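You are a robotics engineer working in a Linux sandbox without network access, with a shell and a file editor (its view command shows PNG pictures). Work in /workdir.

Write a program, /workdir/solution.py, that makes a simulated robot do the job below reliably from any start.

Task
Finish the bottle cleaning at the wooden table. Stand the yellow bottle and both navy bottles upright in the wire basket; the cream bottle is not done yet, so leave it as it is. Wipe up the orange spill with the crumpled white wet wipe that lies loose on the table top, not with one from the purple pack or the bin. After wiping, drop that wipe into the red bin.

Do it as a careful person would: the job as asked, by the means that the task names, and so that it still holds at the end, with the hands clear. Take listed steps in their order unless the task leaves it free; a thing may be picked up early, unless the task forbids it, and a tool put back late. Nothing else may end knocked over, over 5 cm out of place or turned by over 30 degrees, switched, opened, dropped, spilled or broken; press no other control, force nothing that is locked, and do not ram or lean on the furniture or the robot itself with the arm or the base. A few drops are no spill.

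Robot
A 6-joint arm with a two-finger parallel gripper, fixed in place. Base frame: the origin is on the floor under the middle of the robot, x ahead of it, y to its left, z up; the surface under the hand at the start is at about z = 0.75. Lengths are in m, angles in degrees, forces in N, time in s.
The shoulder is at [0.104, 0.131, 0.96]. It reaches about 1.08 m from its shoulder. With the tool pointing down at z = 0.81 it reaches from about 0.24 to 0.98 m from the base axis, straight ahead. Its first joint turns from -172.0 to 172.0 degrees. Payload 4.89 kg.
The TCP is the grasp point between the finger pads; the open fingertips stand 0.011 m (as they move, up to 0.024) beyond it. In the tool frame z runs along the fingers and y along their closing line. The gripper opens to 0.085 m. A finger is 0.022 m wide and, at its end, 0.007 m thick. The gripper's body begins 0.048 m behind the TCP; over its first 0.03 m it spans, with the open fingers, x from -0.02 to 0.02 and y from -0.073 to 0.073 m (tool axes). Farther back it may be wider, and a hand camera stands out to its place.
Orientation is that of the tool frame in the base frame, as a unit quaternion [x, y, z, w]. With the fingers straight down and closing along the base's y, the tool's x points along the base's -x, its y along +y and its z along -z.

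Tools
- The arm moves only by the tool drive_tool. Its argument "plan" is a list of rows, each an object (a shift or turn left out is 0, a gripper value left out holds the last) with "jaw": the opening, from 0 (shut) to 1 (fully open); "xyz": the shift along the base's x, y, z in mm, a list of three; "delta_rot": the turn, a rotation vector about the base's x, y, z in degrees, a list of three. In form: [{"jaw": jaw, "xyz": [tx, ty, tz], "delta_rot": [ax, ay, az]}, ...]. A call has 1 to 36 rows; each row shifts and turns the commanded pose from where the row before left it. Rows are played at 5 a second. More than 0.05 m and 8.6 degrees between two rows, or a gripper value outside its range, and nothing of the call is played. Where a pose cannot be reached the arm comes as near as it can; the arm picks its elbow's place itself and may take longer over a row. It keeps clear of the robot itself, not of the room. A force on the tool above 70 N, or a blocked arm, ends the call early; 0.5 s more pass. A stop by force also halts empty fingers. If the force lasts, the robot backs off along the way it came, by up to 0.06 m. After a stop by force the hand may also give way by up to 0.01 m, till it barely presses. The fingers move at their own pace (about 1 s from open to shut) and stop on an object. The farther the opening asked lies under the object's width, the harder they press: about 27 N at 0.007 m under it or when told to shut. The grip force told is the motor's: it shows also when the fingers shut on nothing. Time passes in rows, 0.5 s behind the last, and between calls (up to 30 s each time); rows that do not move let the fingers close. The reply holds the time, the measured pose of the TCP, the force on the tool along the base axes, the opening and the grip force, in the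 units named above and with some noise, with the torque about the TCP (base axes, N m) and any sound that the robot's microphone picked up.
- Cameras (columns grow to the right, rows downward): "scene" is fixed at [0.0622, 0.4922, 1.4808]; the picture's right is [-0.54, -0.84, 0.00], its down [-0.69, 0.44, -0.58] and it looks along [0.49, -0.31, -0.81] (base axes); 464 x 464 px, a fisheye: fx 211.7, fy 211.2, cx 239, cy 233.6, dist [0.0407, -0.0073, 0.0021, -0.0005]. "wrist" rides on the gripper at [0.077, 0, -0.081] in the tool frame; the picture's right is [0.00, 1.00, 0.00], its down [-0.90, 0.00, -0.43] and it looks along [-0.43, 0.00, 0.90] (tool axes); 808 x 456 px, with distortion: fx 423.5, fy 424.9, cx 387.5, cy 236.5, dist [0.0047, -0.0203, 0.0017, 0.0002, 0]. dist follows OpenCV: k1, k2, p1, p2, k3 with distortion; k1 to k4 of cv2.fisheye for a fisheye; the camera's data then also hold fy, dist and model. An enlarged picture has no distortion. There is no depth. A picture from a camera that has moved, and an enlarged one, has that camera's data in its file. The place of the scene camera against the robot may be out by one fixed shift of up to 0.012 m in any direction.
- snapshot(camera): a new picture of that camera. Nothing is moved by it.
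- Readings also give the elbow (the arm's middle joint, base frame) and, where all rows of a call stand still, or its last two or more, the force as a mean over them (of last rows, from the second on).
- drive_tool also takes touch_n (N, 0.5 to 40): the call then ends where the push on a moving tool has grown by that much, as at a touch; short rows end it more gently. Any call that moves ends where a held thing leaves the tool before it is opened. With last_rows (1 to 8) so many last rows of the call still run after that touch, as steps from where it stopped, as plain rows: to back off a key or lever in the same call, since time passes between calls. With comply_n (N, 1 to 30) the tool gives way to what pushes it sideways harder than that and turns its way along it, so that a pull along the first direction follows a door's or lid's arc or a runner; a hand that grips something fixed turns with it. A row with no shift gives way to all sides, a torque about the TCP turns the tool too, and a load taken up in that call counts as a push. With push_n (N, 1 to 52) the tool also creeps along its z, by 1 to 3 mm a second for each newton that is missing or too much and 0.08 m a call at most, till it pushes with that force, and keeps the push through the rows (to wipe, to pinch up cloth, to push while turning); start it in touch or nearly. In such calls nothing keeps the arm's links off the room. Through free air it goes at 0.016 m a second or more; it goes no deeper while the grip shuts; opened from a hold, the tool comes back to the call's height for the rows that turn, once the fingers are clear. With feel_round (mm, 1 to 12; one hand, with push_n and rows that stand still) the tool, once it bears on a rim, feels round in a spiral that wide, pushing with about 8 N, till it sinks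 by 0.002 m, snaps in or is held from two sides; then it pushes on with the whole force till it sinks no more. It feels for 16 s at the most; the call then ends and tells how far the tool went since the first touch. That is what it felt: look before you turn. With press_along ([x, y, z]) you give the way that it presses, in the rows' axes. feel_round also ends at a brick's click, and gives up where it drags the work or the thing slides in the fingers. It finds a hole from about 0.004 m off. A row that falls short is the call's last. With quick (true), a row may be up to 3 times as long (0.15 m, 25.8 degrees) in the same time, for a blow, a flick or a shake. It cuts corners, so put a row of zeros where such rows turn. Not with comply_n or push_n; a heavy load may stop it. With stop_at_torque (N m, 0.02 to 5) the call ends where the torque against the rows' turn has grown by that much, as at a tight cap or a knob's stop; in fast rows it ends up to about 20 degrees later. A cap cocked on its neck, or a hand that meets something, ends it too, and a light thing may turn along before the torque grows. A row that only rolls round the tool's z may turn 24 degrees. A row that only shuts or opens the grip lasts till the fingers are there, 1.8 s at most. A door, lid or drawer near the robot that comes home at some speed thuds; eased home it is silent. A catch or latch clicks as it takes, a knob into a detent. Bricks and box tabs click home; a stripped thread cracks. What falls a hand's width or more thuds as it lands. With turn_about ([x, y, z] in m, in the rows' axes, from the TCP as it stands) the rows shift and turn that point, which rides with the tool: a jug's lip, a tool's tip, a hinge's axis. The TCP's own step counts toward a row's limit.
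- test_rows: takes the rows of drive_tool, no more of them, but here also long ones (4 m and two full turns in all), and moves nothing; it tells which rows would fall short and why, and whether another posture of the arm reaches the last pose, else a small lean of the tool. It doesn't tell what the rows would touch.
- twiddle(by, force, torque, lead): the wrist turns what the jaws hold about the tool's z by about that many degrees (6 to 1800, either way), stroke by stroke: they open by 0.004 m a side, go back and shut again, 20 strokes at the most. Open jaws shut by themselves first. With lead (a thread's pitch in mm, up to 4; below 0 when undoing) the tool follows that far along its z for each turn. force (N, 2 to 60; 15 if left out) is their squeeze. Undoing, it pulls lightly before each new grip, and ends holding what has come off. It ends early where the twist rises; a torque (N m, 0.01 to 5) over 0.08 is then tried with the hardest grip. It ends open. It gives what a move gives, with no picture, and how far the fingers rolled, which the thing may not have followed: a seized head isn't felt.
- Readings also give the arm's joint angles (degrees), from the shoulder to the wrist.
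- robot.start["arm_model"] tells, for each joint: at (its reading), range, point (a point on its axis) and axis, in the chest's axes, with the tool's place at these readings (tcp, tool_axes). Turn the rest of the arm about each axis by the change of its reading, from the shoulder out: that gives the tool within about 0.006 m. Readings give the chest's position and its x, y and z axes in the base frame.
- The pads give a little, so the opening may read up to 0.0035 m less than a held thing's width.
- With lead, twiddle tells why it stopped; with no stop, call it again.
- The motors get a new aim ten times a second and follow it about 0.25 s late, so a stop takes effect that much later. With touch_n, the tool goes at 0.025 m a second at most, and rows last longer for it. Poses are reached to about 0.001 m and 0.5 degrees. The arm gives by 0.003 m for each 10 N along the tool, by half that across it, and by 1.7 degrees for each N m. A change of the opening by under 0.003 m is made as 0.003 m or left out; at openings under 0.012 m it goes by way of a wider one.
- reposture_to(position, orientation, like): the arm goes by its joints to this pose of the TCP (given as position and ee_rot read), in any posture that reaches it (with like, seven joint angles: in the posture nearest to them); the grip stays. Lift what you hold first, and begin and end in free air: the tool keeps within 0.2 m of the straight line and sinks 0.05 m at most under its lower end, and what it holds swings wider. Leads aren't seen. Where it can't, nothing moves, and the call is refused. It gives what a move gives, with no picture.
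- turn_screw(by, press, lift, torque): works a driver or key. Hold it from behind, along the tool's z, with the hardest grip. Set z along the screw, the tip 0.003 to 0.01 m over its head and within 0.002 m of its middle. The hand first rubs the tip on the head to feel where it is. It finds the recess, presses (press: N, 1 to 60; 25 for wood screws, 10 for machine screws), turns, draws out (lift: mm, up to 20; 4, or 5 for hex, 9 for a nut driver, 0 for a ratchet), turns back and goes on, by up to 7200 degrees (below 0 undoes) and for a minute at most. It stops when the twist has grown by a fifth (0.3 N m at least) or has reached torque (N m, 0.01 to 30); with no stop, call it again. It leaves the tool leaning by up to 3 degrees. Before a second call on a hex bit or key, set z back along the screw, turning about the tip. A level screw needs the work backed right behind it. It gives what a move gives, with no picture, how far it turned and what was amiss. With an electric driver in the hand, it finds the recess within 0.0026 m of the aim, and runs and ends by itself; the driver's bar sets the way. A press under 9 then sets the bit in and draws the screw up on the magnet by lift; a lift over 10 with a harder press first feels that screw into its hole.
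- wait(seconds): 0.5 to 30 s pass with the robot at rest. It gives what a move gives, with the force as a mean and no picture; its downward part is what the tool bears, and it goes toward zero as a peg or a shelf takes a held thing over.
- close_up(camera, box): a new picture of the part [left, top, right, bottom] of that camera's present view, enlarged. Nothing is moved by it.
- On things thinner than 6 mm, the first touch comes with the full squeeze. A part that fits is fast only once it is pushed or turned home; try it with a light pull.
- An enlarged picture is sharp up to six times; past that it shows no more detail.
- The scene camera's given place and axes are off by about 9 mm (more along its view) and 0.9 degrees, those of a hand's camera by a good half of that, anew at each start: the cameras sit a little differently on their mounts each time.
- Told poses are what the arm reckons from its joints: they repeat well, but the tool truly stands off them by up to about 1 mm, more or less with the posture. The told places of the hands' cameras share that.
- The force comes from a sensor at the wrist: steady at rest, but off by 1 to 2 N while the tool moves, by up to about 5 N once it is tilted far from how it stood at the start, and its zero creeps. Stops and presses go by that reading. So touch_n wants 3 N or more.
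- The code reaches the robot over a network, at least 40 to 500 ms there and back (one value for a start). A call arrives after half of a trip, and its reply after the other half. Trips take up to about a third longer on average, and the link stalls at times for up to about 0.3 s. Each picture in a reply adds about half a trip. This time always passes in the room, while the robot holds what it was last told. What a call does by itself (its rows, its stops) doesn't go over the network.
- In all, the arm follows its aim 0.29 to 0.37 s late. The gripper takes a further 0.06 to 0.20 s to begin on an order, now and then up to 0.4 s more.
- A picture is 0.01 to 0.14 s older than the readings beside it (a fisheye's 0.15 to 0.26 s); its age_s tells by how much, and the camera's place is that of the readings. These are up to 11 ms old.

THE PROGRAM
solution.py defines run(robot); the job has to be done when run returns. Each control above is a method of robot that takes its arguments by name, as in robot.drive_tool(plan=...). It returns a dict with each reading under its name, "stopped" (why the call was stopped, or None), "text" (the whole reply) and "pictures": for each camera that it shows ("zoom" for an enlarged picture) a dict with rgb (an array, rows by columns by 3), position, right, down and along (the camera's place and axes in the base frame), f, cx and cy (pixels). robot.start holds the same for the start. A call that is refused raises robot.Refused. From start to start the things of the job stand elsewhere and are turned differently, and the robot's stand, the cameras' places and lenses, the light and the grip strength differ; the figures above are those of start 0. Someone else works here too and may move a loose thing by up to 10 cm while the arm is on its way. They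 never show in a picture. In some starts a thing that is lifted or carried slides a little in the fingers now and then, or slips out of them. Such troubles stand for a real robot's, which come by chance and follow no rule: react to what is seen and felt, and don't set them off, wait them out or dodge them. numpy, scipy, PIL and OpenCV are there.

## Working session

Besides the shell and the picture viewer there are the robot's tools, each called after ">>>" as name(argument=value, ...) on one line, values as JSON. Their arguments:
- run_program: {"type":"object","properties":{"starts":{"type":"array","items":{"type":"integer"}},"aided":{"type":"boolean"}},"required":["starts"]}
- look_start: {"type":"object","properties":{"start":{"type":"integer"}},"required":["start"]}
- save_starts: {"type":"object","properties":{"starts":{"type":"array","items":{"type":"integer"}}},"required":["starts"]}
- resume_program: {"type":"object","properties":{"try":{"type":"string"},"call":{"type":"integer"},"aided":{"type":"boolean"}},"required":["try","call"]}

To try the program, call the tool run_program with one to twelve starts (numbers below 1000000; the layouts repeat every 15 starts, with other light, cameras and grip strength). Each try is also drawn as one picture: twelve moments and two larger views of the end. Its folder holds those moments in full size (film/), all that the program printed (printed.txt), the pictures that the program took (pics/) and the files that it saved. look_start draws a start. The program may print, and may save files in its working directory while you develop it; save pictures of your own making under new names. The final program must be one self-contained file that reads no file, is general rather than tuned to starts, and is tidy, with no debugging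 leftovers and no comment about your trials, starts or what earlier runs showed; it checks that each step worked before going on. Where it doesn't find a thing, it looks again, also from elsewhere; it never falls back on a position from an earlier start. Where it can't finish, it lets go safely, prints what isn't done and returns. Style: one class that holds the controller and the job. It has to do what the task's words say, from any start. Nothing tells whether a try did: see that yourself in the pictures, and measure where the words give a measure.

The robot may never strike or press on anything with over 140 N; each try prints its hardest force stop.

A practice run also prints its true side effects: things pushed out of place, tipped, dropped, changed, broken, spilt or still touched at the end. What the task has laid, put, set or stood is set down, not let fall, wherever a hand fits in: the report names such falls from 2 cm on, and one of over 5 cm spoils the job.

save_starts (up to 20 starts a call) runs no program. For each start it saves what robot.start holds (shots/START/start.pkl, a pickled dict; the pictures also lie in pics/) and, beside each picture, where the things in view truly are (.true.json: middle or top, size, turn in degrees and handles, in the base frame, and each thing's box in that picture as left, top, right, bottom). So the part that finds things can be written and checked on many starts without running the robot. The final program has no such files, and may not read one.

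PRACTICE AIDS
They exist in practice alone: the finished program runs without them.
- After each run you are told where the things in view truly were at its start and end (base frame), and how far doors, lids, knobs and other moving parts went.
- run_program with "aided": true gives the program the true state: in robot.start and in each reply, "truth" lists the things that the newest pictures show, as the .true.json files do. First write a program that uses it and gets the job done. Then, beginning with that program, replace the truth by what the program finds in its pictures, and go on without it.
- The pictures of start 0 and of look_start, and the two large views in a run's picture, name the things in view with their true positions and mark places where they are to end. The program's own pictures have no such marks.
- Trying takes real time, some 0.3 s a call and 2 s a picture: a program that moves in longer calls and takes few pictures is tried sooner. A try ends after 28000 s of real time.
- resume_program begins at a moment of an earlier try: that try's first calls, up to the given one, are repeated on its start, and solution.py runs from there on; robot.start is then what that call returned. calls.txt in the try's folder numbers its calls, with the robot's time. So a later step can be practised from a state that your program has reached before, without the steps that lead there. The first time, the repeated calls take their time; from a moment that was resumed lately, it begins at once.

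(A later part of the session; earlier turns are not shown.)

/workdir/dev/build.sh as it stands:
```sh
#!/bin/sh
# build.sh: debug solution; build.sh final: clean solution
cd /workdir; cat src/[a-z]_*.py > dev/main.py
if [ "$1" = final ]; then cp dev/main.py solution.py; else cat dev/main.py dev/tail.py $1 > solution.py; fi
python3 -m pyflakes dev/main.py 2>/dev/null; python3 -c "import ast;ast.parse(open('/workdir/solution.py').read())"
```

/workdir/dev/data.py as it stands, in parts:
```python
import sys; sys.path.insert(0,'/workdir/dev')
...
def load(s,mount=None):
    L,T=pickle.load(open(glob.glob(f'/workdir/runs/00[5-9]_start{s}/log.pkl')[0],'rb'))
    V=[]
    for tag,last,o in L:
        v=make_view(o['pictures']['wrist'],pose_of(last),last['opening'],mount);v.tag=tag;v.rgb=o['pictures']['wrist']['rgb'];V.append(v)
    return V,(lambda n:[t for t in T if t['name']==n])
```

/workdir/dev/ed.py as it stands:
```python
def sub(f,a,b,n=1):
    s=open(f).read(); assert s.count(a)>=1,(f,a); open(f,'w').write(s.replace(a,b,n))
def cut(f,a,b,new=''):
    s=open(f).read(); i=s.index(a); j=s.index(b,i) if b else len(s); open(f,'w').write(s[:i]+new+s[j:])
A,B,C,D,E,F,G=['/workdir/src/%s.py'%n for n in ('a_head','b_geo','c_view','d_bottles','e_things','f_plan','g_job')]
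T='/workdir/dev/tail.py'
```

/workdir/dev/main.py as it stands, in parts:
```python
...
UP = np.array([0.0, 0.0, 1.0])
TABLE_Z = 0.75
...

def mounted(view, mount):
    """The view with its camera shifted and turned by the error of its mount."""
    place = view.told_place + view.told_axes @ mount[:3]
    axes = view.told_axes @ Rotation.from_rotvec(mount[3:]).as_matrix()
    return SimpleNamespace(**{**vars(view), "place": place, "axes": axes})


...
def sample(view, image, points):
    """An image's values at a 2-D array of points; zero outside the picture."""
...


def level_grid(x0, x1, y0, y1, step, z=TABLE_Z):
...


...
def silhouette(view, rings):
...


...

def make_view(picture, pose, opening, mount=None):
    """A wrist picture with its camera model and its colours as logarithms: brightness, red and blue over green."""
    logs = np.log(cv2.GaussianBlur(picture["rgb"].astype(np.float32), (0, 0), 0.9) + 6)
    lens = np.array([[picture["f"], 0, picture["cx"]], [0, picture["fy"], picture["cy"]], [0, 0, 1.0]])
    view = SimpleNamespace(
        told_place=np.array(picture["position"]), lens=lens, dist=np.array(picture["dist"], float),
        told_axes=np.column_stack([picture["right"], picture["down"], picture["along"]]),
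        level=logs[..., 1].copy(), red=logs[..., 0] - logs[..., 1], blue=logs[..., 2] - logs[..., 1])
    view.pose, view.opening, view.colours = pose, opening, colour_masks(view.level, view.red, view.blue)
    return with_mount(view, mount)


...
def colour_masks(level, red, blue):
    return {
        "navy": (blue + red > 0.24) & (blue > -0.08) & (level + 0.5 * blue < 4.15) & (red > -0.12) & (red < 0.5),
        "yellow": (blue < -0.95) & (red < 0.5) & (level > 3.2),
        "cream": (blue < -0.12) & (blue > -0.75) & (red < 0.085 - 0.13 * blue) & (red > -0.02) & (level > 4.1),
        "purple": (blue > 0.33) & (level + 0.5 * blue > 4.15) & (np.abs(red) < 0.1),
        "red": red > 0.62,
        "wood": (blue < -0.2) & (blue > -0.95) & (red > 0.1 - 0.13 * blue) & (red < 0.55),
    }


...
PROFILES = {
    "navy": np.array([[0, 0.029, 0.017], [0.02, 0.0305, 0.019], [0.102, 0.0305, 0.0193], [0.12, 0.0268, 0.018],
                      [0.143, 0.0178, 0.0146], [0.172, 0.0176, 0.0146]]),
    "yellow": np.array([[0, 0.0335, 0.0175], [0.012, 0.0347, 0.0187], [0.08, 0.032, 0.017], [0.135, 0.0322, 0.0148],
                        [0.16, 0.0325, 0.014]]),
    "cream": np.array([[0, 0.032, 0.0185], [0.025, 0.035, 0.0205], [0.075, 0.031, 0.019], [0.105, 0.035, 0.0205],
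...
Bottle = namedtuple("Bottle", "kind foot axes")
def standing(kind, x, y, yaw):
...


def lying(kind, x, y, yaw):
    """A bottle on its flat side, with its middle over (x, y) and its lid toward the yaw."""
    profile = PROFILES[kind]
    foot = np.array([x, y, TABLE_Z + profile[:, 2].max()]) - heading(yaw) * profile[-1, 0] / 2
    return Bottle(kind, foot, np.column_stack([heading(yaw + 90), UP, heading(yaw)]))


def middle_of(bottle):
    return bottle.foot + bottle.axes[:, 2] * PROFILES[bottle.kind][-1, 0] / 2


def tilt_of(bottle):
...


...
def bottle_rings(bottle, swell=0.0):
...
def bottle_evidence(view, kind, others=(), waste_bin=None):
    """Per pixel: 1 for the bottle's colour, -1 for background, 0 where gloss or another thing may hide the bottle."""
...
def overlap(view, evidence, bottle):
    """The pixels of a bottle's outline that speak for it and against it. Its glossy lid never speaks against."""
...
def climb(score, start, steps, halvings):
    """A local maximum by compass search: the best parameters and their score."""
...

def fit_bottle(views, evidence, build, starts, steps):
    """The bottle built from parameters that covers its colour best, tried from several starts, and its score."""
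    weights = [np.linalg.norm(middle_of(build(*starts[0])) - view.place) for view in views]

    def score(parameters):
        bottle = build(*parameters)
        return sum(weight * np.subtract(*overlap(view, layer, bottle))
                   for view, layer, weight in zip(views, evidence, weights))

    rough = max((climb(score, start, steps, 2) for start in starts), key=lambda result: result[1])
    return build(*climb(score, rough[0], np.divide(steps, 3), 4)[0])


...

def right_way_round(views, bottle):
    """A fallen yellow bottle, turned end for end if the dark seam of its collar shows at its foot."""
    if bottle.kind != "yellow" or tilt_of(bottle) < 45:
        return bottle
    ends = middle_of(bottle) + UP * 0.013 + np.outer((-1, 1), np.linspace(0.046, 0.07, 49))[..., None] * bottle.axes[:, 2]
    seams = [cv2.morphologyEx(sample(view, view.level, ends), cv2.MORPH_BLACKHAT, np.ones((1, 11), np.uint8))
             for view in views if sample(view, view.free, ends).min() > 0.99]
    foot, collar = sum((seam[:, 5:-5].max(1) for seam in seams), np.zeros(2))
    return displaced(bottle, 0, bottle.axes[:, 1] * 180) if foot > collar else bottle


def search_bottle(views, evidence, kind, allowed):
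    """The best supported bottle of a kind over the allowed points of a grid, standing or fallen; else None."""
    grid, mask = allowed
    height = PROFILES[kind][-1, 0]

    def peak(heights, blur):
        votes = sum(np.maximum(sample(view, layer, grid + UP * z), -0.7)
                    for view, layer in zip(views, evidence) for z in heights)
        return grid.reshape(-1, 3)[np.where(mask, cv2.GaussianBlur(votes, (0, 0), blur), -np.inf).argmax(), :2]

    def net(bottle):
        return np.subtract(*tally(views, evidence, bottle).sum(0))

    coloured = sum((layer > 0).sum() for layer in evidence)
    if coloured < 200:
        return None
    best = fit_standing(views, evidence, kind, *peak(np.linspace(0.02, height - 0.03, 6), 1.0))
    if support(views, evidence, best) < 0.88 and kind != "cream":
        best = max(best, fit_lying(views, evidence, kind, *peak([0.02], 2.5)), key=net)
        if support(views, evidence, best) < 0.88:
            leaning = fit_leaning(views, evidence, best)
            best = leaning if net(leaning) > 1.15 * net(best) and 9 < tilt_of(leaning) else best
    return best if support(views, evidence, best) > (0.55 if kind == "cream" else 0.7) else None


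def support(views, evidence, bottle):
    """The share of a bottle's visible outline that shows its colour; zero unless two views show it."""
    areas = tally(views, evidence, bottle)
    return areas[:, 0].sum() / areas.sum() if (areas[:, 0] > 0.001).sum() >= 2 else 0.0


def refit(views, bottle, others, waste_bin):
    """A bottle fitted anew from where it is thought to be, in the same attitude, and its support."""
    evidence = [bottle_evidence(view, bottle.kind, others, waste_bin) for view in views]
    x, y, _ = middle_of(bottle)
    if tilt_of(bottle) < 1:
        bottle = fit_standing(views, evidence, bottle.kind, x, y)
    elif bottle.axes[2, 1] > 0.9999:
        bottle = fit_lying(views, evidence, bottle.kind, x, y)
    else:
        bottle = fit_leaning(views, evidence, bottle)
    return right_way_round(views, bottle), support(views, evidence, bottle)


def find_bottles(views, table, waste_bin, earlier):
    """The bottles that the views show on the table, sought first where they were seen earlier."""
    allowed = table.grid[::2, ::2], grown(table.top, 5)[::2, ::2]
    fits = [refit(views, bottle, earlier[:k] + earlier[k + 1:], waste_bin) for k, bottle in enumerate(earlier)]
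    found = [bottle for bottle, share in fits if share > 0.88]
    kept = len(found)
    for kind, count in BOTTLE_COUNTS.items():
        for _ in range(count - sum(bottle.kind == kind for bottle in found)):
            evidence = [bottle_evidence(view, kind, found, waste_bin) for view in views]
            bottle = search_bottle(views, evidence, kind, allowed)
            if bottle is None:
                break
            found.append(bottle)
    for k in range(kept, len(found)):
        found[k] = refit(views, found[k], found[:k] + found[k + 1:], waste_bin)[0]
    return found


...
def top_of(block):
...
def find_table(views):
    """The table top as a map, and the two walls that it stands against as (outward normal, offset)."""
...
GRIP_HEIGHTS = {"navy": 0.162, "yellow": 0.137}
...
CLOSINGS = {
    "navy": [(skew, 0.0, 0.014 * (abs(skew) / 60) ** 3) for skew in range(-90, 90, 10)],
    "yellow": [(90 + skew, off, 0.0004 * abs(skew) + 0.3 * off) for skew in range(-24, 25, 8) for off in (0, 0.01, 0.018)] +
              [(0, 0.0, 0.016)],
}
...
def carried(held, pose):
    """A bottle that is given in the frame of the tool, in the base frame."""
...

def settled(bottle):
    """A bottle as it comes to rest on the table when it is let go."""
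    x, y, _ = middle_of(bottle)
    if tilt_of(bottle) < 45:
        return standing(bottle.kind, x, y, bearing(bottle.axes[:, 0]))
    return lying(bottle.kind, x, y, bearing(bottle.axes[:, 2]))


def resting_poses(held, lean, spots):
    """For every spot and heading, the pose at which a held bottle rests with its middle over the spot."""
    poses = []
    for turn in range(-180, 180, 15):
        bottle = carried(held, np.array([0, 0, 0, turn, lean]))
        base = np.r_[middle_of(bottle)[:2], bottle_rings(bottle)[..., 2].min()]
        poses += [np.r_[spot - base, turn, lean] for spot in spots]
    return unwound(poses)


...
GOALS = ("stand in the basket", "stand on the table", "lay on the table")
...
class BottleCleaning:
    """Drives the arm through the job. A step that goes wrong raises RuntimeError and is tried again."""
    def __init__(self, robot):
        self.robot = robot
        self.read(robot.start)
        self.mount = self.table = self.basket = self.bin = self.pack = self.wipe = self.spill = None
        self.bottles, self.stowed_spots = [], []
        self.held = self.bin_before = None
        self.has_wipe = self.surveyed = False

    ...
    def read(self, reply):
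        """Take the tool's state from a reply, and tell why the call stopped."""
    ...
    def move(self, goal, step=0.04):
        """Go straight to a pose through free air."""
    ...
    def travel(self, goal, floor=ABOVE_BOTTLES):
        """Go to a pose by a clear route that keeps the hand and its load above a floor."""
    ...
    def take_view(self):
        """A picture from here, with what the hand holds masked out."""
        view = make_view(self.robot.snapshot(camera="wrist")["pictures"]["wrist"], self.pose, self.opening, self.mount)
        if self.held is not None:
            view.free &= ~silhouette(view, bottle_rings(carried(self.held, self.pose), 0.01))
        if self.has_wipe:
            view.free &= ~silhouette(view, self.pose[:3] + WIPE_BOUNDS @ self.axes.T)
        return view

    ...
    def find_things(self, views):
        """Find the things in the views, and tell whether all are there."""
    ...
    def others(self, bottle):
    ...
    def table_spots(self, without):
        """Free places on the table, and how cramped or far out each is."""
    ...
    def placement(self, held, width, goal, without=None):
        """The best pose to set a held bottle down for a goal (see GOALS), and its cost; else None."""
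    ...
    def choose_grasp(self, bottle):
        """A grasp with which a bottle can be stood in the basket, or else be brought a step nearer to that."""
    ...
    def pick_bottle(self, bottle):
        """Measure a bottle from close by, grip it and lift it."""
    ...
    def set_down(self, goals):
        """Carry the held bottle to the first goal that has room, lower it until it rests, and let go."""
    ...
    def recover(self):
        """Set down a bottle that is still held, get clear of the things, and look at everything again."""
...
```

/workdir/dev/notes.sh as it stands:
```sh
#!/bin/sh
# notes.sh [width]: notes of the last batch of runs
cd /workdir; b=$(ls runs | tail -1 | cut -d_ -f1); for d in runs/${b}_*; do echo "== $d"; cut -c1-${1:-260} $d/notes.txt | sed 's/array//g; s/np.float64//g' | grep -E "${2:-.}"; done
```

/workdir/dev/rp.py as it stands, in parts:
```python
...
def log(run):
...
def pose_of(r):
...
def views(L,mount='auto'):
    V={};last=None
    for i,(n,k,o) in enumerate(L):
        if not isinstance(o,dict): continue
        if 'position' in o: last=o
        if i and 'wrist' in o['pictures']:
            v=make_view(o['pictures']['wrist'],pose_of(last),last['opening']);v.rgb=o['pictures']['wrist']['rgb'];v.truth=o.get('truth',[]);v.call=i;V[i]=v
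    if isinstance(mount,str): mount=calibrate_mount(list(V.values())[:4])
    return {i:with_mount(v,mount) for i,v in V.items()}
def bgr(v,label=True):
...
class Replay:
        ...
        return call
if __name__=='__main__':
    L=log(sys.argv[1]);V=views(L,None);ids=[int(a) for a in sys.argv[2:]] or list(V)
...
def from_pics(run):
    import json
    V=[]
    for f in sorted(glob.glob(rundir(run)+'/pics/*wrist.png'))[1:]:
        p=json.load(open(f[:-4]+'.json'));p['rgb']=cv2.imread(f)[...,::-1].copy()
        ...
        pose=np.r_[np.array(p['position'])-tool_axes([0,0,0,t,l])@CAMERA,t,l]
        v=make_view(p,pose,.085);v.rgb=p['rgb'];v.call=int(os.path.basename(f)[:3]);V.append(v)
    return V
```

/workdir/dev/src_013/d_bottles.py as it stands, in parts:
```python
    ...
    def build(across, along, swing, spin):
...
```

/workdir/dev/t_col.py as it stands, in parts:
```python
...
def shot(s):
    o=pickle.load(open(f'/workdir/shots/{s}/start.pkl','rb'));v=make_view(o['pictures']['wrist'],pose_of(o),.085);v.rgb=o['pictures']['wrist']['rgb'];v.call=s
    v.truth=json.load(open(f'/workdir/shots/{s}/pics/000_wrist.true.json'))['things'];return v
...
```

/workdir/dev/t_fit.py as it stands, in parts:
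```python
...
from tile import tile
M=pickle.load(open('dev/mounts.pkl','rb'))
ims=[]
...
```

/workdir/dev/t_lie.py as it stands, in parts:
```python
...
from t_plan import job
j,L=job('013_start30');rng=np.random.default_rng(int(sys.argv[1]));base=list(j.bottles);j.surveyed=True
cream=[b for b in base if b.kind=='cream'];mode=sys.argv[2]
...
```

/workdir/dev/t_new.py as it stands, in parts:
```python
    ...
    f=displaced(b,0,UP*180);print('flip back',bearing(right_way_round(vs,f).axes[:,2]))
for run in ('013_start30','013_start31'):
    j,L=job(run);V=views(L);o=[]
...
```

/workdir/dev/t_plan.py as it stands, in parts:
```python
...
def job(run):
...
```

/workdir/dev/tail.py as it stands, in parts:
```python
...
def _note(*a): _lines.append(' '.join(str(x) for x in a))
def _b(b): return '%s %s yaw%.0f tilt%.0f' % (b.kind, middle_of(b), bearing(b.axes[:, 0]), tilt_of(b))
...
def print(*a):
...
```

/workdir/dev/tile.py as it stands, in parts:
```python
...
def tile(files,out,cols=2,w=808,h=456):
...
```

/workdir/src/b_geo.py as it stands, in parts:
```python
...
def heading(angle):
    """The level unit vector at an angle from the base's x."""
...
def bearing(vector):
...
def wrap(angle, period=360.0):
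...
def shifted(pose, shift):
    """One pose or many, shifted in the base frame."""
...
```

```bash
cd /workdir/dev && python3 - <<'E'
from ed import *
cut(C,'def make_view','    lens = np','''def colour_logs(picture):
    return np.log(cv2.GaussianBlur(picture["rgb"].astype(np.float32), (0, 0), 0.9) + 6)


def colour_cast(picture):
    """The tint of light and camera, as logarithms of red, green and blue, judged by the wood in a picture."""
    logs = colour_logs(picture)
    red, blue = logs[..., 0] - logs[..., 1], logs[..., 2] - logs[..., 1]
    wood = (blue < -0.3) & (red > 0.1) & (red < 0.6)
    warmth = np.median(red[wood & (blue <= np.median(blue[wood]))]) - WOOD_REDNESS if wood.any() else 0.0
    return np.array([warmth, 0, -0.8 * warmth], np.float32)


def make_view(picture, pose, opening, cast, mount):
    """A wrist picture with its camera model and its colours as logarithms: brightness, red and blue over green."""
    logs = colour_logs(picture) - cast
''')
sub(C,'def mounted(','WOOD_REDNESS = 0.29\n\n\ndef mounted(')
sub(C,'(red < 0.085 - 0.13 * blue)','(red < 0.1 - 0.13 * blue)')
sub(G,'''        view = make_view(self.robot.snapshot(camera="wrist")["pictures"]["wrist"], self.pose, self.opening, self.mount)
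''','''        picture = self.robot.snapshot(camera="wrist")["pictures"]["wrist"]
        view = make_view(picture, self.pose, self.opening, self.cast, self.mount)
''')
sub(G,'''        self.read(robot.start)
''','''        self.read(robot.start)
        self.cast = colour_cast(robot.start["pictures"]["wrist"])
''')
sub(D,' < 0.88 and kind != "cream":',' < 0.88:')
sub('rp.py',"V={};last=None","V={};last=None;cast=colour_cast(L[0][2]['pictures']['wrist']) if L[0][2]['pictures'] else 0")
sub('rp.py',"pose_of(last),last['opening'])","pose_of(last),last['opening'],cast,None)")
sub('rp.py',"make_view(p,pose,.085)","make_view(p,pose,.085,0,None)")
sub('data.py',"last['opening'],mount)","last['opening'],colour_cast(L[0][2]['pictures']['wrist']),mount)")
sub('t_col.py',"pose_of(o),.085)","pose_of(o),.085,colour_cast(o['pictures']['wrist']),None)")
E
sh build.sh; cat > t_cream.py <<'E'
from rp import *
from t_plan import job
import data
M=pickle.load(open('mounts.pkl','rb'));ims=[]
def rep(tag,j,V):
    print(tag,[(b.kind[0],round(tilt_of(b)),round(float(refit(V,b,j.others(b),j.bin)[1]),2)) for b in j.bottles],j.wipe is not None,j.spill is not None and len(j.spill))
    b=[b for b in j.bottles if b.kind=='cream']
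    if b:
        v=max(V,key=lambda v:(silhouette(v,bottle_rings(b[0]))&v.free).sum());im=bgr(v,False);m=v.colours['cream'];im[m]=im[m]//2+np.array([0,127,0],np.uint8);ims.append(im)
for s in range(30,38):
    V,T=data.load(s,M[s]);V=V[1:7];j=BottleCleaning(Replay(log('013_start30')[:1])) if s==30 else j
    j.bottles=[];j.spill=j.bin=j.pack=None;j.table=find_table(V[:4]);j.find_things(V);rep(s,j,V)
for run in ('013_start30','013_start31','014_start48','014_start49'):
    j,L=job(run);rep(run+str(j.cast),j,list(views(L[:14]).values()))
tile(ims,'a.png',4,450,254)
E
python3 t_cream.py
```

```text
30 [('n', 0, 0.98), ('n', 0, 0.97), ('y', 0, 0.99), ('c', 0, 0.83)] True 369
31 [('n', 0, 0.97), ('n', 0, 0.98), ('y', 0, 0.99), ('c', 0, 0.94)] True 374Traceback (most recent call last):
  File "/workdir/dev/t_cream.py", line 11, in <module>
    V,T=data.load(s,M[s]);V=V[1:7];j=BottleCleaning(Replay(log('013_start30')[:1])) if s==30 else j
        ~~~~~~~~~^^^^^^^^
  File "/workdir/dev/data.py", line 9, in load
    L,T=pickle.load(open(glob.glob(f'/workdir/runs/00[5-9]_start{s}/log.pkl')[0],'rb'))
    ^^^
ValueError: too many values to unpack (expected 2)
```

View /workdir/dev/a.png

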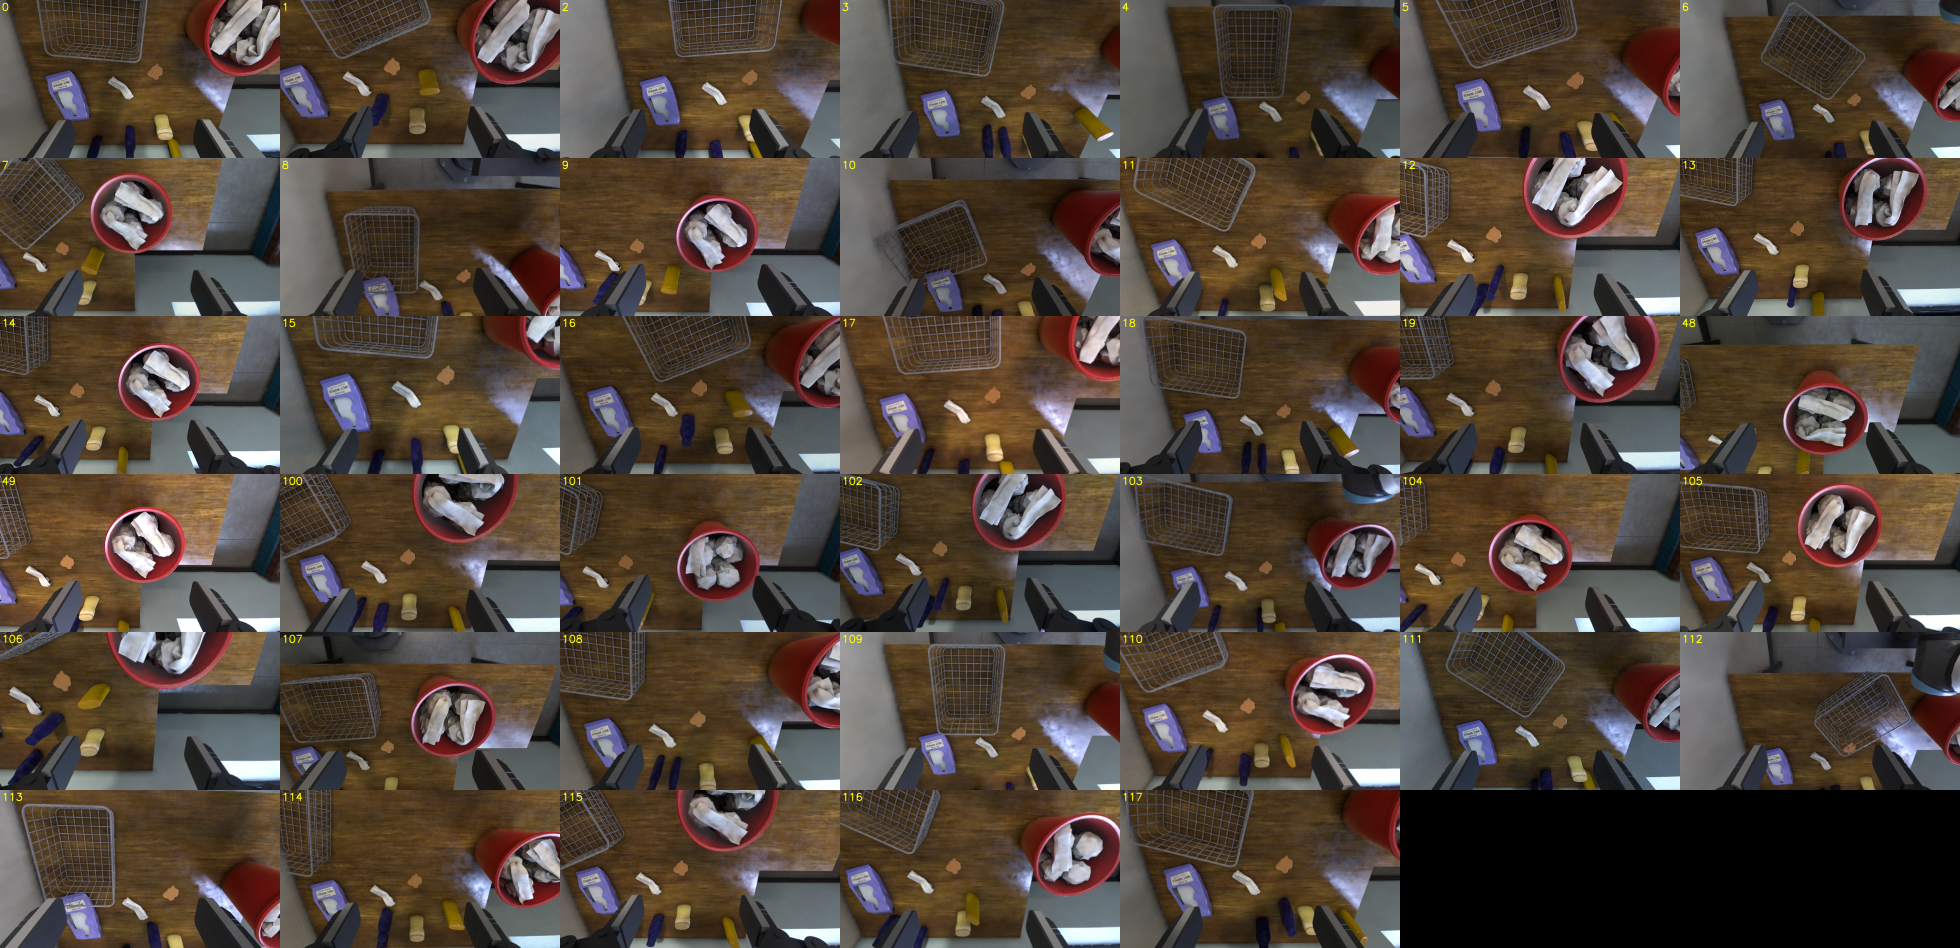

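```bash
cd /workdir/dev && sed -i 's/00\[5-9\]_start/005_start/' data.py && python3 t_cream.py
```

```text
30 [('n', 0, 0.98), ('n', 0, 0.97), ('y', 0, 0.99), ('c', 0, 0.83)] True 369
31 [('n', 0, 0.97), ('n', 0, 0.98), ('y', 0, 0.99), ('c', 0, 0.94)] True 374
32 [('n', 0, 0.96), ('n', 0, 0.98), ('y', 0, 0.98), ('c', 0, 0.83)] True 369
33 [('n', 0, 0.91), ('n', 0, 0.96), ('y', 0, 0.97), ('c', 0, 0.96)] True 363
34 [('n', 0, 0.98), ('n', 0, 0.94), ('y', 0, 0.98), ('c', 0, 0.91)] True 358
35 [('n', 0, 0.97), ('n', 0, 0.93), ('y', 0, 1.0), ('c', 0, 0.96)] True 367
36 [('n', 0, 0.98), ('y', 0, 0.99), ('c', 0, 0.93)] True 357
37 [('n', 0, 0.98), ('n', 0, 0.97), ('y', 0, 0.98), ('c', 0, 0.94)] True 364
013_start30[-0.0107  0.      0.0086] [('n', 0, 0.98), ('n', 0, 0.97), ('y', 0, 0.99), ('c', 0, 0.87)] True 361
013_start31[ 0.0129  0.     -0.0104] [('n', 0, 0.97), ('n', 0, 0.97), ('y', 0, 0.99), ('c', 0, 0.96)] True 371
014_start48[-0.0325  0.      0.026 ] [('n', 0, 0.94), ('n', 0, 0.88), ('y', 0, 0.98), ('c', 0, 0.97)] True 357
014_start49[ 0.0316  0.     -0.0252] [('n', 0, 0.97), ('n', 0, 0.96), ('y', 0, 0.98), ('c', 0, 0.9)] True 359
```

```bash
cd /workdir && cat > /tmp/exp.py <<'E'
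def _plain_run(robot):
    j = BottleCleaning(robot); j.recover()
    C0, H0 = dict(CLOSINGS), dict(GRIP_HEIGHTS)
    tests = [('navy thin cap', 'navy', 90, .162), ('navy wide cap', 'navy', 0, .162), ('navy thin body', 'navy', 90, .1), ('yellow thin', 'yellow', 90, .137)]
    if j.basket.y > -.3: tests = tests[::-1]
    A = j.table_spots(None)[0][0]; way = heading(bearing(top_of(j.basket) - A))
    def mine(kind): return min([b for b in j.bottles if b.kind == kind], key=lambda b: np.linalg.norm(middle_of(b) - A))
    def truth(kind):
        v = j.take_view(); b = carried(j.held, j.pose)
        t = min([t for t in robot.log[-1][2]['truth'] if t['name'] == kind + ' bottle'], key=lambda t: np.linalg.norm(middle_of(b) - t['centre']))
        return '%.0f/%d/%.0f' % ((t['centre'][2] - middle_of(b)[2]) * 1000, t['tilt'], wrap(t['yaw'] - bearing(b.axes[:, 0]), 180))
    for name, kind, skew, h in tests * 2:
        if robot.t > 900: break
        try:
            for _ in range(4):
                if not j.surveyed: j.recover()
                if tilt_of(mine(kind)) < 5: break
                j.pick_bottle(mine(kind)); j.set_down(GOALS[1:])
            CLOSINGS[kind] = [(skew, 0., 0.)]; GRIP_HEIGHTS[kind] = h
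            try: j.choose_grasp(mine(kind))
            except RuntimeError:
                CLOSINGS.update(C0); GRIP_HEIGHTS.update(H0)
                j.pick_bottle(mine(kind)); j.set_down(GOALS[1:])
                CLOSINGS[kind] = [(skew, 0., 0.)]; GRIP_HEIGHTS[kind] = h
            j.pick_bottle(mine(kind))
        except RuntimeError as e:
            _note('EXP', name, 'setup', e); j.surveyed = False; continue
        finally:
            CLOSINGS.update(C0); GRIP_HEIGHTS.update(H0)
        rec = []; t0 = robot.t; leg = -1
        try:
            rec.append(truth(kind))
            p = shifted(j.placement(j.held, j.opening, GOALS[1])[0], UP * .03); j.travel(p, TABLE_Z)
            for leg in range(12):
                j.move(shifted(p, way * .18 * (1 - leg % 2)), .025)
                if leg % 3 == 2: rec.append(truth(kind))
            j.set_down(GOALS[1:]); _note('EXP', name, 'held %.0fs' % (robot.t - t0), rec)
        except RuntimeError as e:
            j.surveyed = False; _note('EXP', name, 'LOST leg', leg, '%.0fs' % (robot.t - t0), rec, e)
            try:
                j.recover(); _note('EXP   ends', _b(mine(kind)))
            except RuntimeError: pass
E
sh dev/build.sh /tmp/exp.py
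```

```text
(no output)
```

>>> run_program(starts=[48,30], aided=true)

```text
start 48: the program ran to its end; ended at 315 s after 152 calls; force stops 0; side effects: navy bottle is still touched; picture: runs/016_start48/film.png
truly, at the start (base frame, m): yellow bottle middle [0.802, 0.17, 0.827], turned 129.0 degrees; basket top [0.432, -0.413, 0.755], turned -99.0 degrees; navy bottle middle [0.924, -0.191, 0.834], turned -26.0 degrees; navy bottle middle [0.911, -0.269, 0.834], turned 145.0 degrees; wet wipe middle [0.778, -0.236, 0.759], its own corners [[0.79, -0.217, 0.756], [0.825, -0.195, 0.753], [0.73, -0.283, 0.772], [0.738, -0.295, 0.75]], 27% lying open; red bin middle [0.487, 0.248, 0.871], turned 91.0 degrees; stained wipe middle [0.446, 0.249, 0.981], its own corners [[0.452, 0.267, 0.976], [0.468, 0.32, 0.98], [0.402, 0.188, 0.992], [0.439, 0.181, 0.96]], 30% lying open; dried wipe wad middle [0.435, 0.216, 0.951], turned -147.0 degrees; dried wipe wad middle [0.456, 0.298, 0.952], turned 75.0 degrees; stained wipe middle [0.531, 0.237, 0.981], its own corners [[0.524, 0.221, 0.973], [0.512, 0.167, 0.977], [0.57, 0.304, 0.989], [0.524, 0.309, 0.972]], 31% lying open; dried wipe wad middle [0.433, 0.222, 0.907], turned 135.0 degrees; dried wipe wad middle [0.52, 0.196, 0.951], turned 2.0 degrees; dried wipe wad middle [0.54, 0.279, 0.952], turned 92.0 degrees; dried wipe wad middle [0.464, 0.298, 0.908], turned -104.0 degrees; dried wipe wad middle [0.513, 0.195, 0.908], turned 172.0 degrees; dried wipe wad middle [0.435, 0.232, 0.864], turned 176.0 degrees
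truly, at the end (base frame, m): yellow bottle middle [0.805, 0.174, 0.827], turned 136.0 degrees; basket top [0.432, -0.413, 0.755], turned -99.0 degrees; navy bottle middle [0.647, 0.065, 0.838], turned 47.0 degrees; navy bottle middle [0.911, -0.269, 0.834], turned 145.0 degrees; wet wipe middle [0.778, -0.236, 0.759], its own corners [[0.79, -0.217, 0.756], [0.825, -0.195, 0.753], [0.73, -0.283, 0.772], [0.738, -0.295, 0.75]], 27% lying open; red bin middle [0.487, 0.248, 0.871], turned 91.0 degrees; navy bottle lid middle [0.656, 0.079, 0.924], turned to -0.0 degrees (shut 0.0, open 150.0); dried wipe wad middle [0.54, 0.279, 0.952], turned 92.0 degrees; stained wipe middle [0.446, 0.249, 0.981], its own corners [[0.452, 0.267, 0.976], [0.468, 0.32, 0.98], [0.402, 0.188, 0.992], [0.439, 0.181, 0.96]], 30% lying open; dried wipe wad middle [0.456, 0.298, 0.952], turned 75.0 degrees; cream bottle lid middle [0.954, -0.048, 0.882], turned to -0.0 degrees (shut 0.0, open 150.0); cream bottle middle [0.954, -0.048, 0.813], turned -87.0 degrees
truly, parts that move: yellow bottle lid turns from 0 (shut) to 150 (open) degrees: -0 at the start, -0 to -0 on the way, -0 at the end; navy bottle lid turns from 0 (shut) to 150 (open) degrees: -0 at the start, -0 to -0 on the way, -0 at the end; navy bottle lid turns from 0 (shut) to 150 (open) degrees: -0 at the start, -0 to -0 on the way, -0 at the end; cream bottle lid turns from 0 (shut) to 150 (open) degrees: -0 at the start, -0 to -0 on the way, -0 at the end; navy bottle lid turns from 0 (shut) to 150 (open) degrees: -0 at the start, -0 to -0 on the way, -0 at the end; navy bottle lid turns from 0 (shut) to 150 (open) degrees: -0 at the start, -0 to -0 on the way, -0 at the end; navy bottle lid turns from 0 (shut) to 150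 (open) degrees: -0 at the start, -0 to -0 on the way, -0 at the end; navy bottle lid turns from 0 (shut) to 150 (open) degrees: 0 at the start, 0 to 0 on the way, 0 at the end

start 30: the program ran to its end; ended at 727 s after 354 calls; force stops 0; side effects: none; picture: runs/016_start30/film.png
truly, at the start (base frame, m): yellow bottle middle [1.016, 0.233, 0.827], turned 52.0 degrees; basket top [0.388, -0.102, 0.755], turned -95.0 degrees; navy bottle middle [0.925, -0.002, 0.834], turned -139.0 degrees; navy bottle middle [0.992, -0.188, 0.834], turned -61.0 degrees; wet wipe middle [0.679, -0.036, 0.759], its own corners [[0.69, -0.017, 0.756], [0.725, 0.005, 0.753], [0.63, -0.083, 0.772], [0.638, -0.095, 0.75]], 27% lying open; red bin middle [0.399, 0.3, 0.871], turned 169.0 degrees
truly, at the end (base frame, m): yellow bottle middle [0.662, 0.283, 0.827], turned 74.0 degrees; basket top [0.388, -0.102, 0.755], turned -95.0 degrees; navy bottle middle [0.855, -0.036, 0.835], turned -135.0 degrees; navy bottle middle [0.992, -0.188, 0.834], turned -61.0 degrees; wet wipe middle [0.678, -0.036, 0.759], its own corners [[0.69, -0.017, 0.755], [0.725, 0.008, 0.754], [0.631, -0.084, 0.772], [0.638, -0.095, 0.75]], 27% lying open; red bin middle [0.399, 0.3, 0.871], turned 169.0 degrees; navy bottle lid middle [0.854, -0.036, 0.922], turned to -0.0 degrees (shut 0.0, open 150.0); cream bottle lid middle [0.845, 0.152, 0.882], turned to -0.0 degrees (shut 0.0, open 150.0); cream bottle middle [0.845, 0.152, 0.813], turned -87.0 degrees; fresh wet wipe middle [0.732, -0.283, 0.775], its own corners [[0.662, -0.333, 0.766], [0.662, -0.333, 0.767], [0.817, -0.301, 0.776], [0.817, -0.301, 0.776]], 54% lying open; wet wipes pack middle [0.726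, -0.279, 0.768]; yellow bottle lid middle [0.662, 0.283, 0.907], turned to -0.0 degrees (shut 0.0, open 150.0)
truly, parts that move: navy bottle lid turns from 0 (shut) to 150 (open) degrees: -0 at the start, -0 to 0.6 on the way, -0 at the end; cream bottle lid turns from 0 (shut) to 150 (open) degrees: -0 at the start, -0 to -0 on the way, -0 at the end; navy bottle lid turns from 0 (shut) to 150 (open) degrees: -0 at the start, -0 to -0 on the way, -0 at the end; navy bottle lid turns from 0 (shut) to 150 (open) degrees: -0 at the start, -0 to -0 on the way, -0 at the end; yellow bottle lid turns from 0 (shut) to 150 (open) degrees: -0 at the start, -0 to 0.2 on the way, -0 at the end; navy bottle lid turns from 0 (shut) to 150 (open) degrees: -0 at the start, -0 to -0 on the way, -0 at the end; navy bottle lid turns from 0 (shut) to 150 (open) degrees: -0 at the start, -0 to -0 on the way, -0 at the end; navy bottle lid turns from 0 (shut) to 150 (open) degrees: -0 at the start, -0 to -0 on the way, -0 at the end
```

```bash
cd /workdir && sh dev/notes.sh 170 "EXP|left the|Traceback|Error|pick_bottle"
```

```text
== runs/016_start30
[25 50s] pick_bottle (([   0.997,    0.222,    0.919, -151.373,  -40.243]), 0.0291)
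[42 85s] pick_bottle (([ 0.662,  0.285,  0.921, 78.556, -0.379]), 0.0307)
EXP yellow thin held 50s ['-3/1/-2', '-7/1/0', '-7/1/-0', '-7/1/0', '-8/1/-1']
[78 159s] pick_bottle (([   0.923,   -0.004,    0.882, -136.764,  -40.031]), 0.0376)
EXP navy thin body LOST leg 11 51s ['-1/0/-2', '-27/45/4', '-27/45/4', '-31/45/2', '-31/44/2'] the bottle did not come to rest where it should
call 102 t 212.1 row 7: the held thing left the tool; th None [0.8581, -0.0422, 0.9401] [-0.5, -2.7, 0.2]
[128 264s] pick_bottle (([ 0.855,  0.011,  0.809, 56.833, 44.773]), 0.0589)
[146 302s] pick_bottle (([  0.862,  -0.041,   0.946, -99.978,   0.014]), 0.0368)
EXP navy wide cap held 50s ['-2/0/-2', '-1/0/-2', '-2/0/-2', '-1/0/-2', '-1/0/-2']
[181 372s] pick_bottle (([  0.861,  -0.038,   0.947, -15.871,  -0.032]), 0.0317)
EXP navy thin cap held 51s ['-1/2/-0', '-1/3/-0', '-1/3/0', '-1/3/-0', '-1/3/-0']
[216 443s] pick_bottle (([ 0.662,  0.281,  0.922, 77.499, -0.466]), 0.0304)
EXP yellow thin held 50s ['-3/0/-2', '-3/0/-1', '-3/0/-1', '-3/0/-1', '-3/1/-1']
[251 514s] pick_bottle (([  0.856,  -0.045,   0.883, -16.259,  40.048]), 0.0376)
EXP navy thin body LOST leg 11 42s ['-1/0/1', '-1/0/1', '-1/0/1', '-13/45/8', '-32/38/5'] the bottle did not come to rest where it should
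EXP navy wide cap setup the bottle did not come to rest where it should
[311 638s] pick_bottle (([  0.841,  -0.025,   0.81 , -46.677, -24.958]), 0.0589)
[330 676s] pick_bottle (([ 0.861, -0.04 ,  0.946, 41.943,  0.321]), 0.0317)
EXP navy thin cap held 50s ['-1/2/0', '-1/2/0', '-1/2/0', '-1/2/0', '-1/3/0']
== runs/016_start48
[24 47s] pick_bottle (([  0.922,  -0.191,   0.946, -24.862,  29.448]), 0.0316)
call 27 t 51.5 row 7: the held thing left the tool; th None [0.7481, -0.0383, 0.9697] [0.9, -0.8, 0.3]
EXP navy thin cap LOST leg -1 5s ['-1/2/0'] what the hand held has slipped out
EXP   ends navy [0.843 0.105 0.769] yaw-106 tilt90
[54 106s] pick_bottle (([  0.878,   0.096,   0.807, -14.998,   9.96 ]), 0.058)
[71 146s] pick_bottle (([  0.659,   0.081,   0.946, 135.588,  -0.193]), 0.0364)
EXP navy wide cap held 51s ['-1/0/1', '-2/0/2', '-4/1/3', '-4/1/3', '-4/1/3']
[107 223s] pick_bottle (([   0.656,    0.079,    0.883, -133.225,  -39.901]), 0.0372)
EXP navy thin body LOST leg 11 43s ['-2/0/1', '-32/0/9', '-31/0/9', '-32/0/9', '-31/1/9'] the bottle did not come to rest where it should
EXP yellow thin setup the bottle did not come to rest where it should
EXP navy thin cap setup the bottle did not come to rest where it should
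EXP navy wide cap setup the bottle did not come to rest where it should
EXP navy thin body setup the bottle did not come to rest where it should
EXP yellow thin setup the bottle did not come to rest where it should
```

```bash
cd /workdir
cd dev && python3 - <<'E'
from ed import *
cut(D,'def lying(','def middle_of(')
cut(D,'def fit_bottle(','def right_way_round(','''def cover(views, evidence, bottle):
    """How well a bottle covers its colour in the views."""
    return sum(np.linalg.norm(middle_of(bottle) - view.place) * np.subtract(*overlap(view, layer, bottle))
               for view, layer in zip(views, evidence))


def fit_bottle(views, evidence, build, starts, steps):
    """The bottle built from parameters that covers its colour best, sought from several starts."""
    def score(parameters):
        return cover(views, evidence, build(*parameters))

    rough = max((climb(score, start, steps, 2) for start in starts), key=lambda result: result[1])
    return build(*climb(score, rough[0], np.divide(steps, 3), 4)[0])


def fit_standing(views, evidence, kind, x, y):
    return fit_bottle(views, evidence, lambda *p: standing(kind, *p), [(x, y, yaw) for yaw in (0, 60, 120)],
                      (0.008, 0.008, 20))


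def displaced(bottle, shift, turn):
    """A bottle shifted, turned about its middle by a rotation vector in its own axes, and let down on the table."""
    axes = bottle.axes @ Rotation.from_rotvec(turn, degrees=True).as_matrix()
    moved = Bottle(bottle.kind, middle_of(bottle) + shift - axes[:, 2] * PROFILES[bottle.kind][-1, 0] / 2, axes)
    return moved._replace(foot=moved.foot + UP * (TABLE_Z + 0.002 - bottle_rings(moved)[..., 2].min()))


def fit_fallen(views, evidence, guess):
    """A bottle that rests in any attitude, sought from a guess."""
    return fit_bottle(views, evidence, lambda x, y, *turn: displaced(guess, (x, y, 0), turn),
                      [(0, 0, 0, 0, spin) for spin in (0, 60, 120)], (0.01, 0.01, 10, 10, 20))


def fallen_guesses(views, evidence, kind, x, y):
    """The few attitudes and places near (x, y) in which a fallen bottle lies best along its colour."""
    places = level_grid(x - 0.09, x + 0.1, y - 0.09, y + 0.1, 0.012, 0.0).reshape(-1, 1, 3)
    heights = np.linspace(0.005, PROFILES[kind][-1, 0] - 0.005, 7)[:, None]
    guesses = []
    for tilt in (25, 45, 65, 90):
        poses = [displaced(standing(kind, 0, 0, yaw), 0, (tilt, 0, 0)) for yaw in range(0, 360, 15)]
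        points = (places + np.vstack([pose.foot + heights * pose.axes[:, 2] for pose in poses]))
        votes = sum(sample(view, cv2.blur(layer, (15, 15)), points) for view, layer in zip(views, evidence))
        place, pose = divmod(votes.reshape(-1, len(heights)).sum(1).argmax(), len(poses))
        guesses += [displaced(poses[pose], places[place, 0], (0, flip, 0)) for flip in (0, 180)]
    return sorted(guesses, key=lambda guess: -cover(views, evidence, guess))[:4]


def likeliest(views, evidence, upright, guesses):
    """An upright bottle, unless a fallen one that is sought from the guesses explains the views clearly better."""
    fits = [fit_fallen(views, evidence, guess) for guess in guesses]
    fallen = max(fits, key=lambda fit: cover(views, evidence, fit))
    if tilt_of(fallen) < 8:
        upright = max(upright, fit_standing(views, evidence, fallen.kind, *middle_of(fallen)[:2]),
                      key=lambda fit: cover(views, evidence, fit))
    elif cover(views, evidence, fallen) > 1.05 * cover(views, evidence, upright):
        return right_way_round(views, fallen)
    return upright


''')
sub(D,'displaced(bottle, 0, bottle.axes[:, 1] * 180)','displaced(bottle, 0, (0, 180, 0))')
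cut(D,'    def net(bottle):','def support(','''    if sum((layer > 0).sum() for layer in evidence) < 200:
        return None
    upright = fit_standing(views, evidence, kind, *peak(np.linspace(0.02, height - 0.03, 6), 1.0))
    best = likeliest(views, evidence, upright, fallen_guesses(views, evidence, kind, *peak([0.02, 0.04], 2.0)))
    return best if support(views, evidence, best) > (0.55 if kind == "cream" else 0.7) else None


''')
cut(D,'def refit(','def find_bottles(','''def refit(views, bottle, others, waste_bin):
    """A bottle fitted anew from where it is thought to be, and its support."""
    evidence = [bottle_evidence(view, bottle.kind, others, waste_bin) for view in views]
    upright = fit_standing(views, evidence, bottle.kind, *middle_of(bottle)[:2])
    bottle = likeliest(views, evidence, upright, [bottle])
    return bottle, support(views, evidence, bottle)


''')
sub(D,'''    if tilt_of(bottle) < 1:
        x, y, yaw''','''    if is_upright(bottle):
        x, y, yaw''')
sub(D,'''OVAL = ''','''def is_upright(bottle):
    return tilt_of(bottle) < 1


OVAL = ''')
cut(F,'def settled(','def resting_poses','''def settled(bottle):
    """A bottle as it comes to rest on the table when it is let go."""
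    if tilt_of(bottle) > 45:
        return displaced(bottle, 0, np.zeros(3))
    return standing(bottle.kind, *middle_of(bottle)[:2], bearing(bottle.axes[:, 0]))


''')
E
sh build.sh; cat > t_fit.py <<'E'
from rp import *
from t_plan import job
import data
def err(b,T):
    ts=[t for t in T if t['name']==b.kind+' bottle']
    if not ts: return b.kind[0]+'?'
    t=min(ts,key=lambda t:np.linalg.norm(middle_of(b)-t['centre']))
    return '%s %2.0fmm t%.0f(%d)'%(b.kind[0],1000*np.linalg.norm((middle_of(b)-t['centre'])[:2]),tilt_of(b),t['tilt'])
def rep(tag,j,V,T):
    t=time.time();j.bottles=find_bottles(V,j.table,j.bin,[])
    print(tag,' | '.join(err(b,T)+' %.2f'%support(V,[bottle_evidence(v,b.kind,j.others(b),j.bin) for v in V],b) for b in j.bottles),'%.0fs'%(time.time()-t),flush=True)
def truths(V):
    return sum((v.truth for v in V),[])
if __name__=='__main__':
  for run,sets in (('013_start30',(1,68,121,159)),('014_start48',(1,47,83,110,199)),('014_start49',(1,61,118)),('016_start48',(28,))):
    j,L=job(run);V=views(L[:230])
    for s in sets:
        vs=[v for i,v in V.items() if i>=s][:6];rep(run+' %3d'%s,j,vs,truths(vs))
E
timeout 570 python3 t_fit.py
```

```text
013_start30   1 n  2mm t0(0) 0.98 | n  4mm t0(0) 0.97 | y  3mm t0(0) 0.99 | c  5mm t0(0) 0.87 8s
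013_start30  68 n  1mm t0(0) 0.87 | n  2mm t0(0) 0.99 | y 10mm t92(94) 0.94 | c  5mm t0(0) 0.87 6s
013_start30 121 n  1mm t0(0) 0.87 | n  1mm t0(0) 1.00 | y  7mm t91(92) 0.99 | c  5mm t0(0) 0.87 8s
013_start30 159 n  1mm t0(0) 0.87 | n  1mm t0(0) 0.99 | y  9mm t87(92) 0.90 | c  6mm t0(0) 0.87 9s
014_start48   1 n  2mm t0(0) 0.94 | n  4mm t0(0) 0.88 | y  2mm t0(0) 0.98 | c  1mm t0(0) 0.97 12s
014_start48  47 n  4mm t0(0) 0.88 | n  2mm t88(90) 0.99 | y  7mm t112(92) 0.87 | c  1mm t0(0) 0.97 10s
014_start48  83 n  3mm t0(0) 0.94 | n  2mm t89(90) 0.99 | y  8mm t123(92) 0.88 | c  1mm t0(0) 0.97 9s
014_start48 110 n  2mm t91(90) 0.98 | y  9mm t124(92) 0.88 | c  0mm t0(0) 0.97 8s
014_start48 199 n 35mm t76(31) 0.94 | y  9mm t123(92) 0.87 | c  0mm t0(0) 0.97 6s
014_start49   1 n  2mm t0(0) 0.97 | n  1mm t0(0) 0.96 | y  5mm t0(0) 0.98 | c  2mm t0(0) 0.91 12s
014_start49  61 n  0mm t0(0) 0.96 | n 10mm t57(12) 0.93 | y  4mm t91(92) 0.96 | c  5mm t84(89) 0.89 6s
014_start49 118 n  3mm t0(0) 0.91 | n  2mm t49(49) 0.98 | y  4mm t92(92) 0.94 | c  5mm t84(89) 0.90 8s
016_start48  28 n  6mm t91(90) 0.89 | n  4mm t0(0) 0.88 | y  1mm t0(0) 0.98 | c  1mm t0(0) 0.97 8s
```

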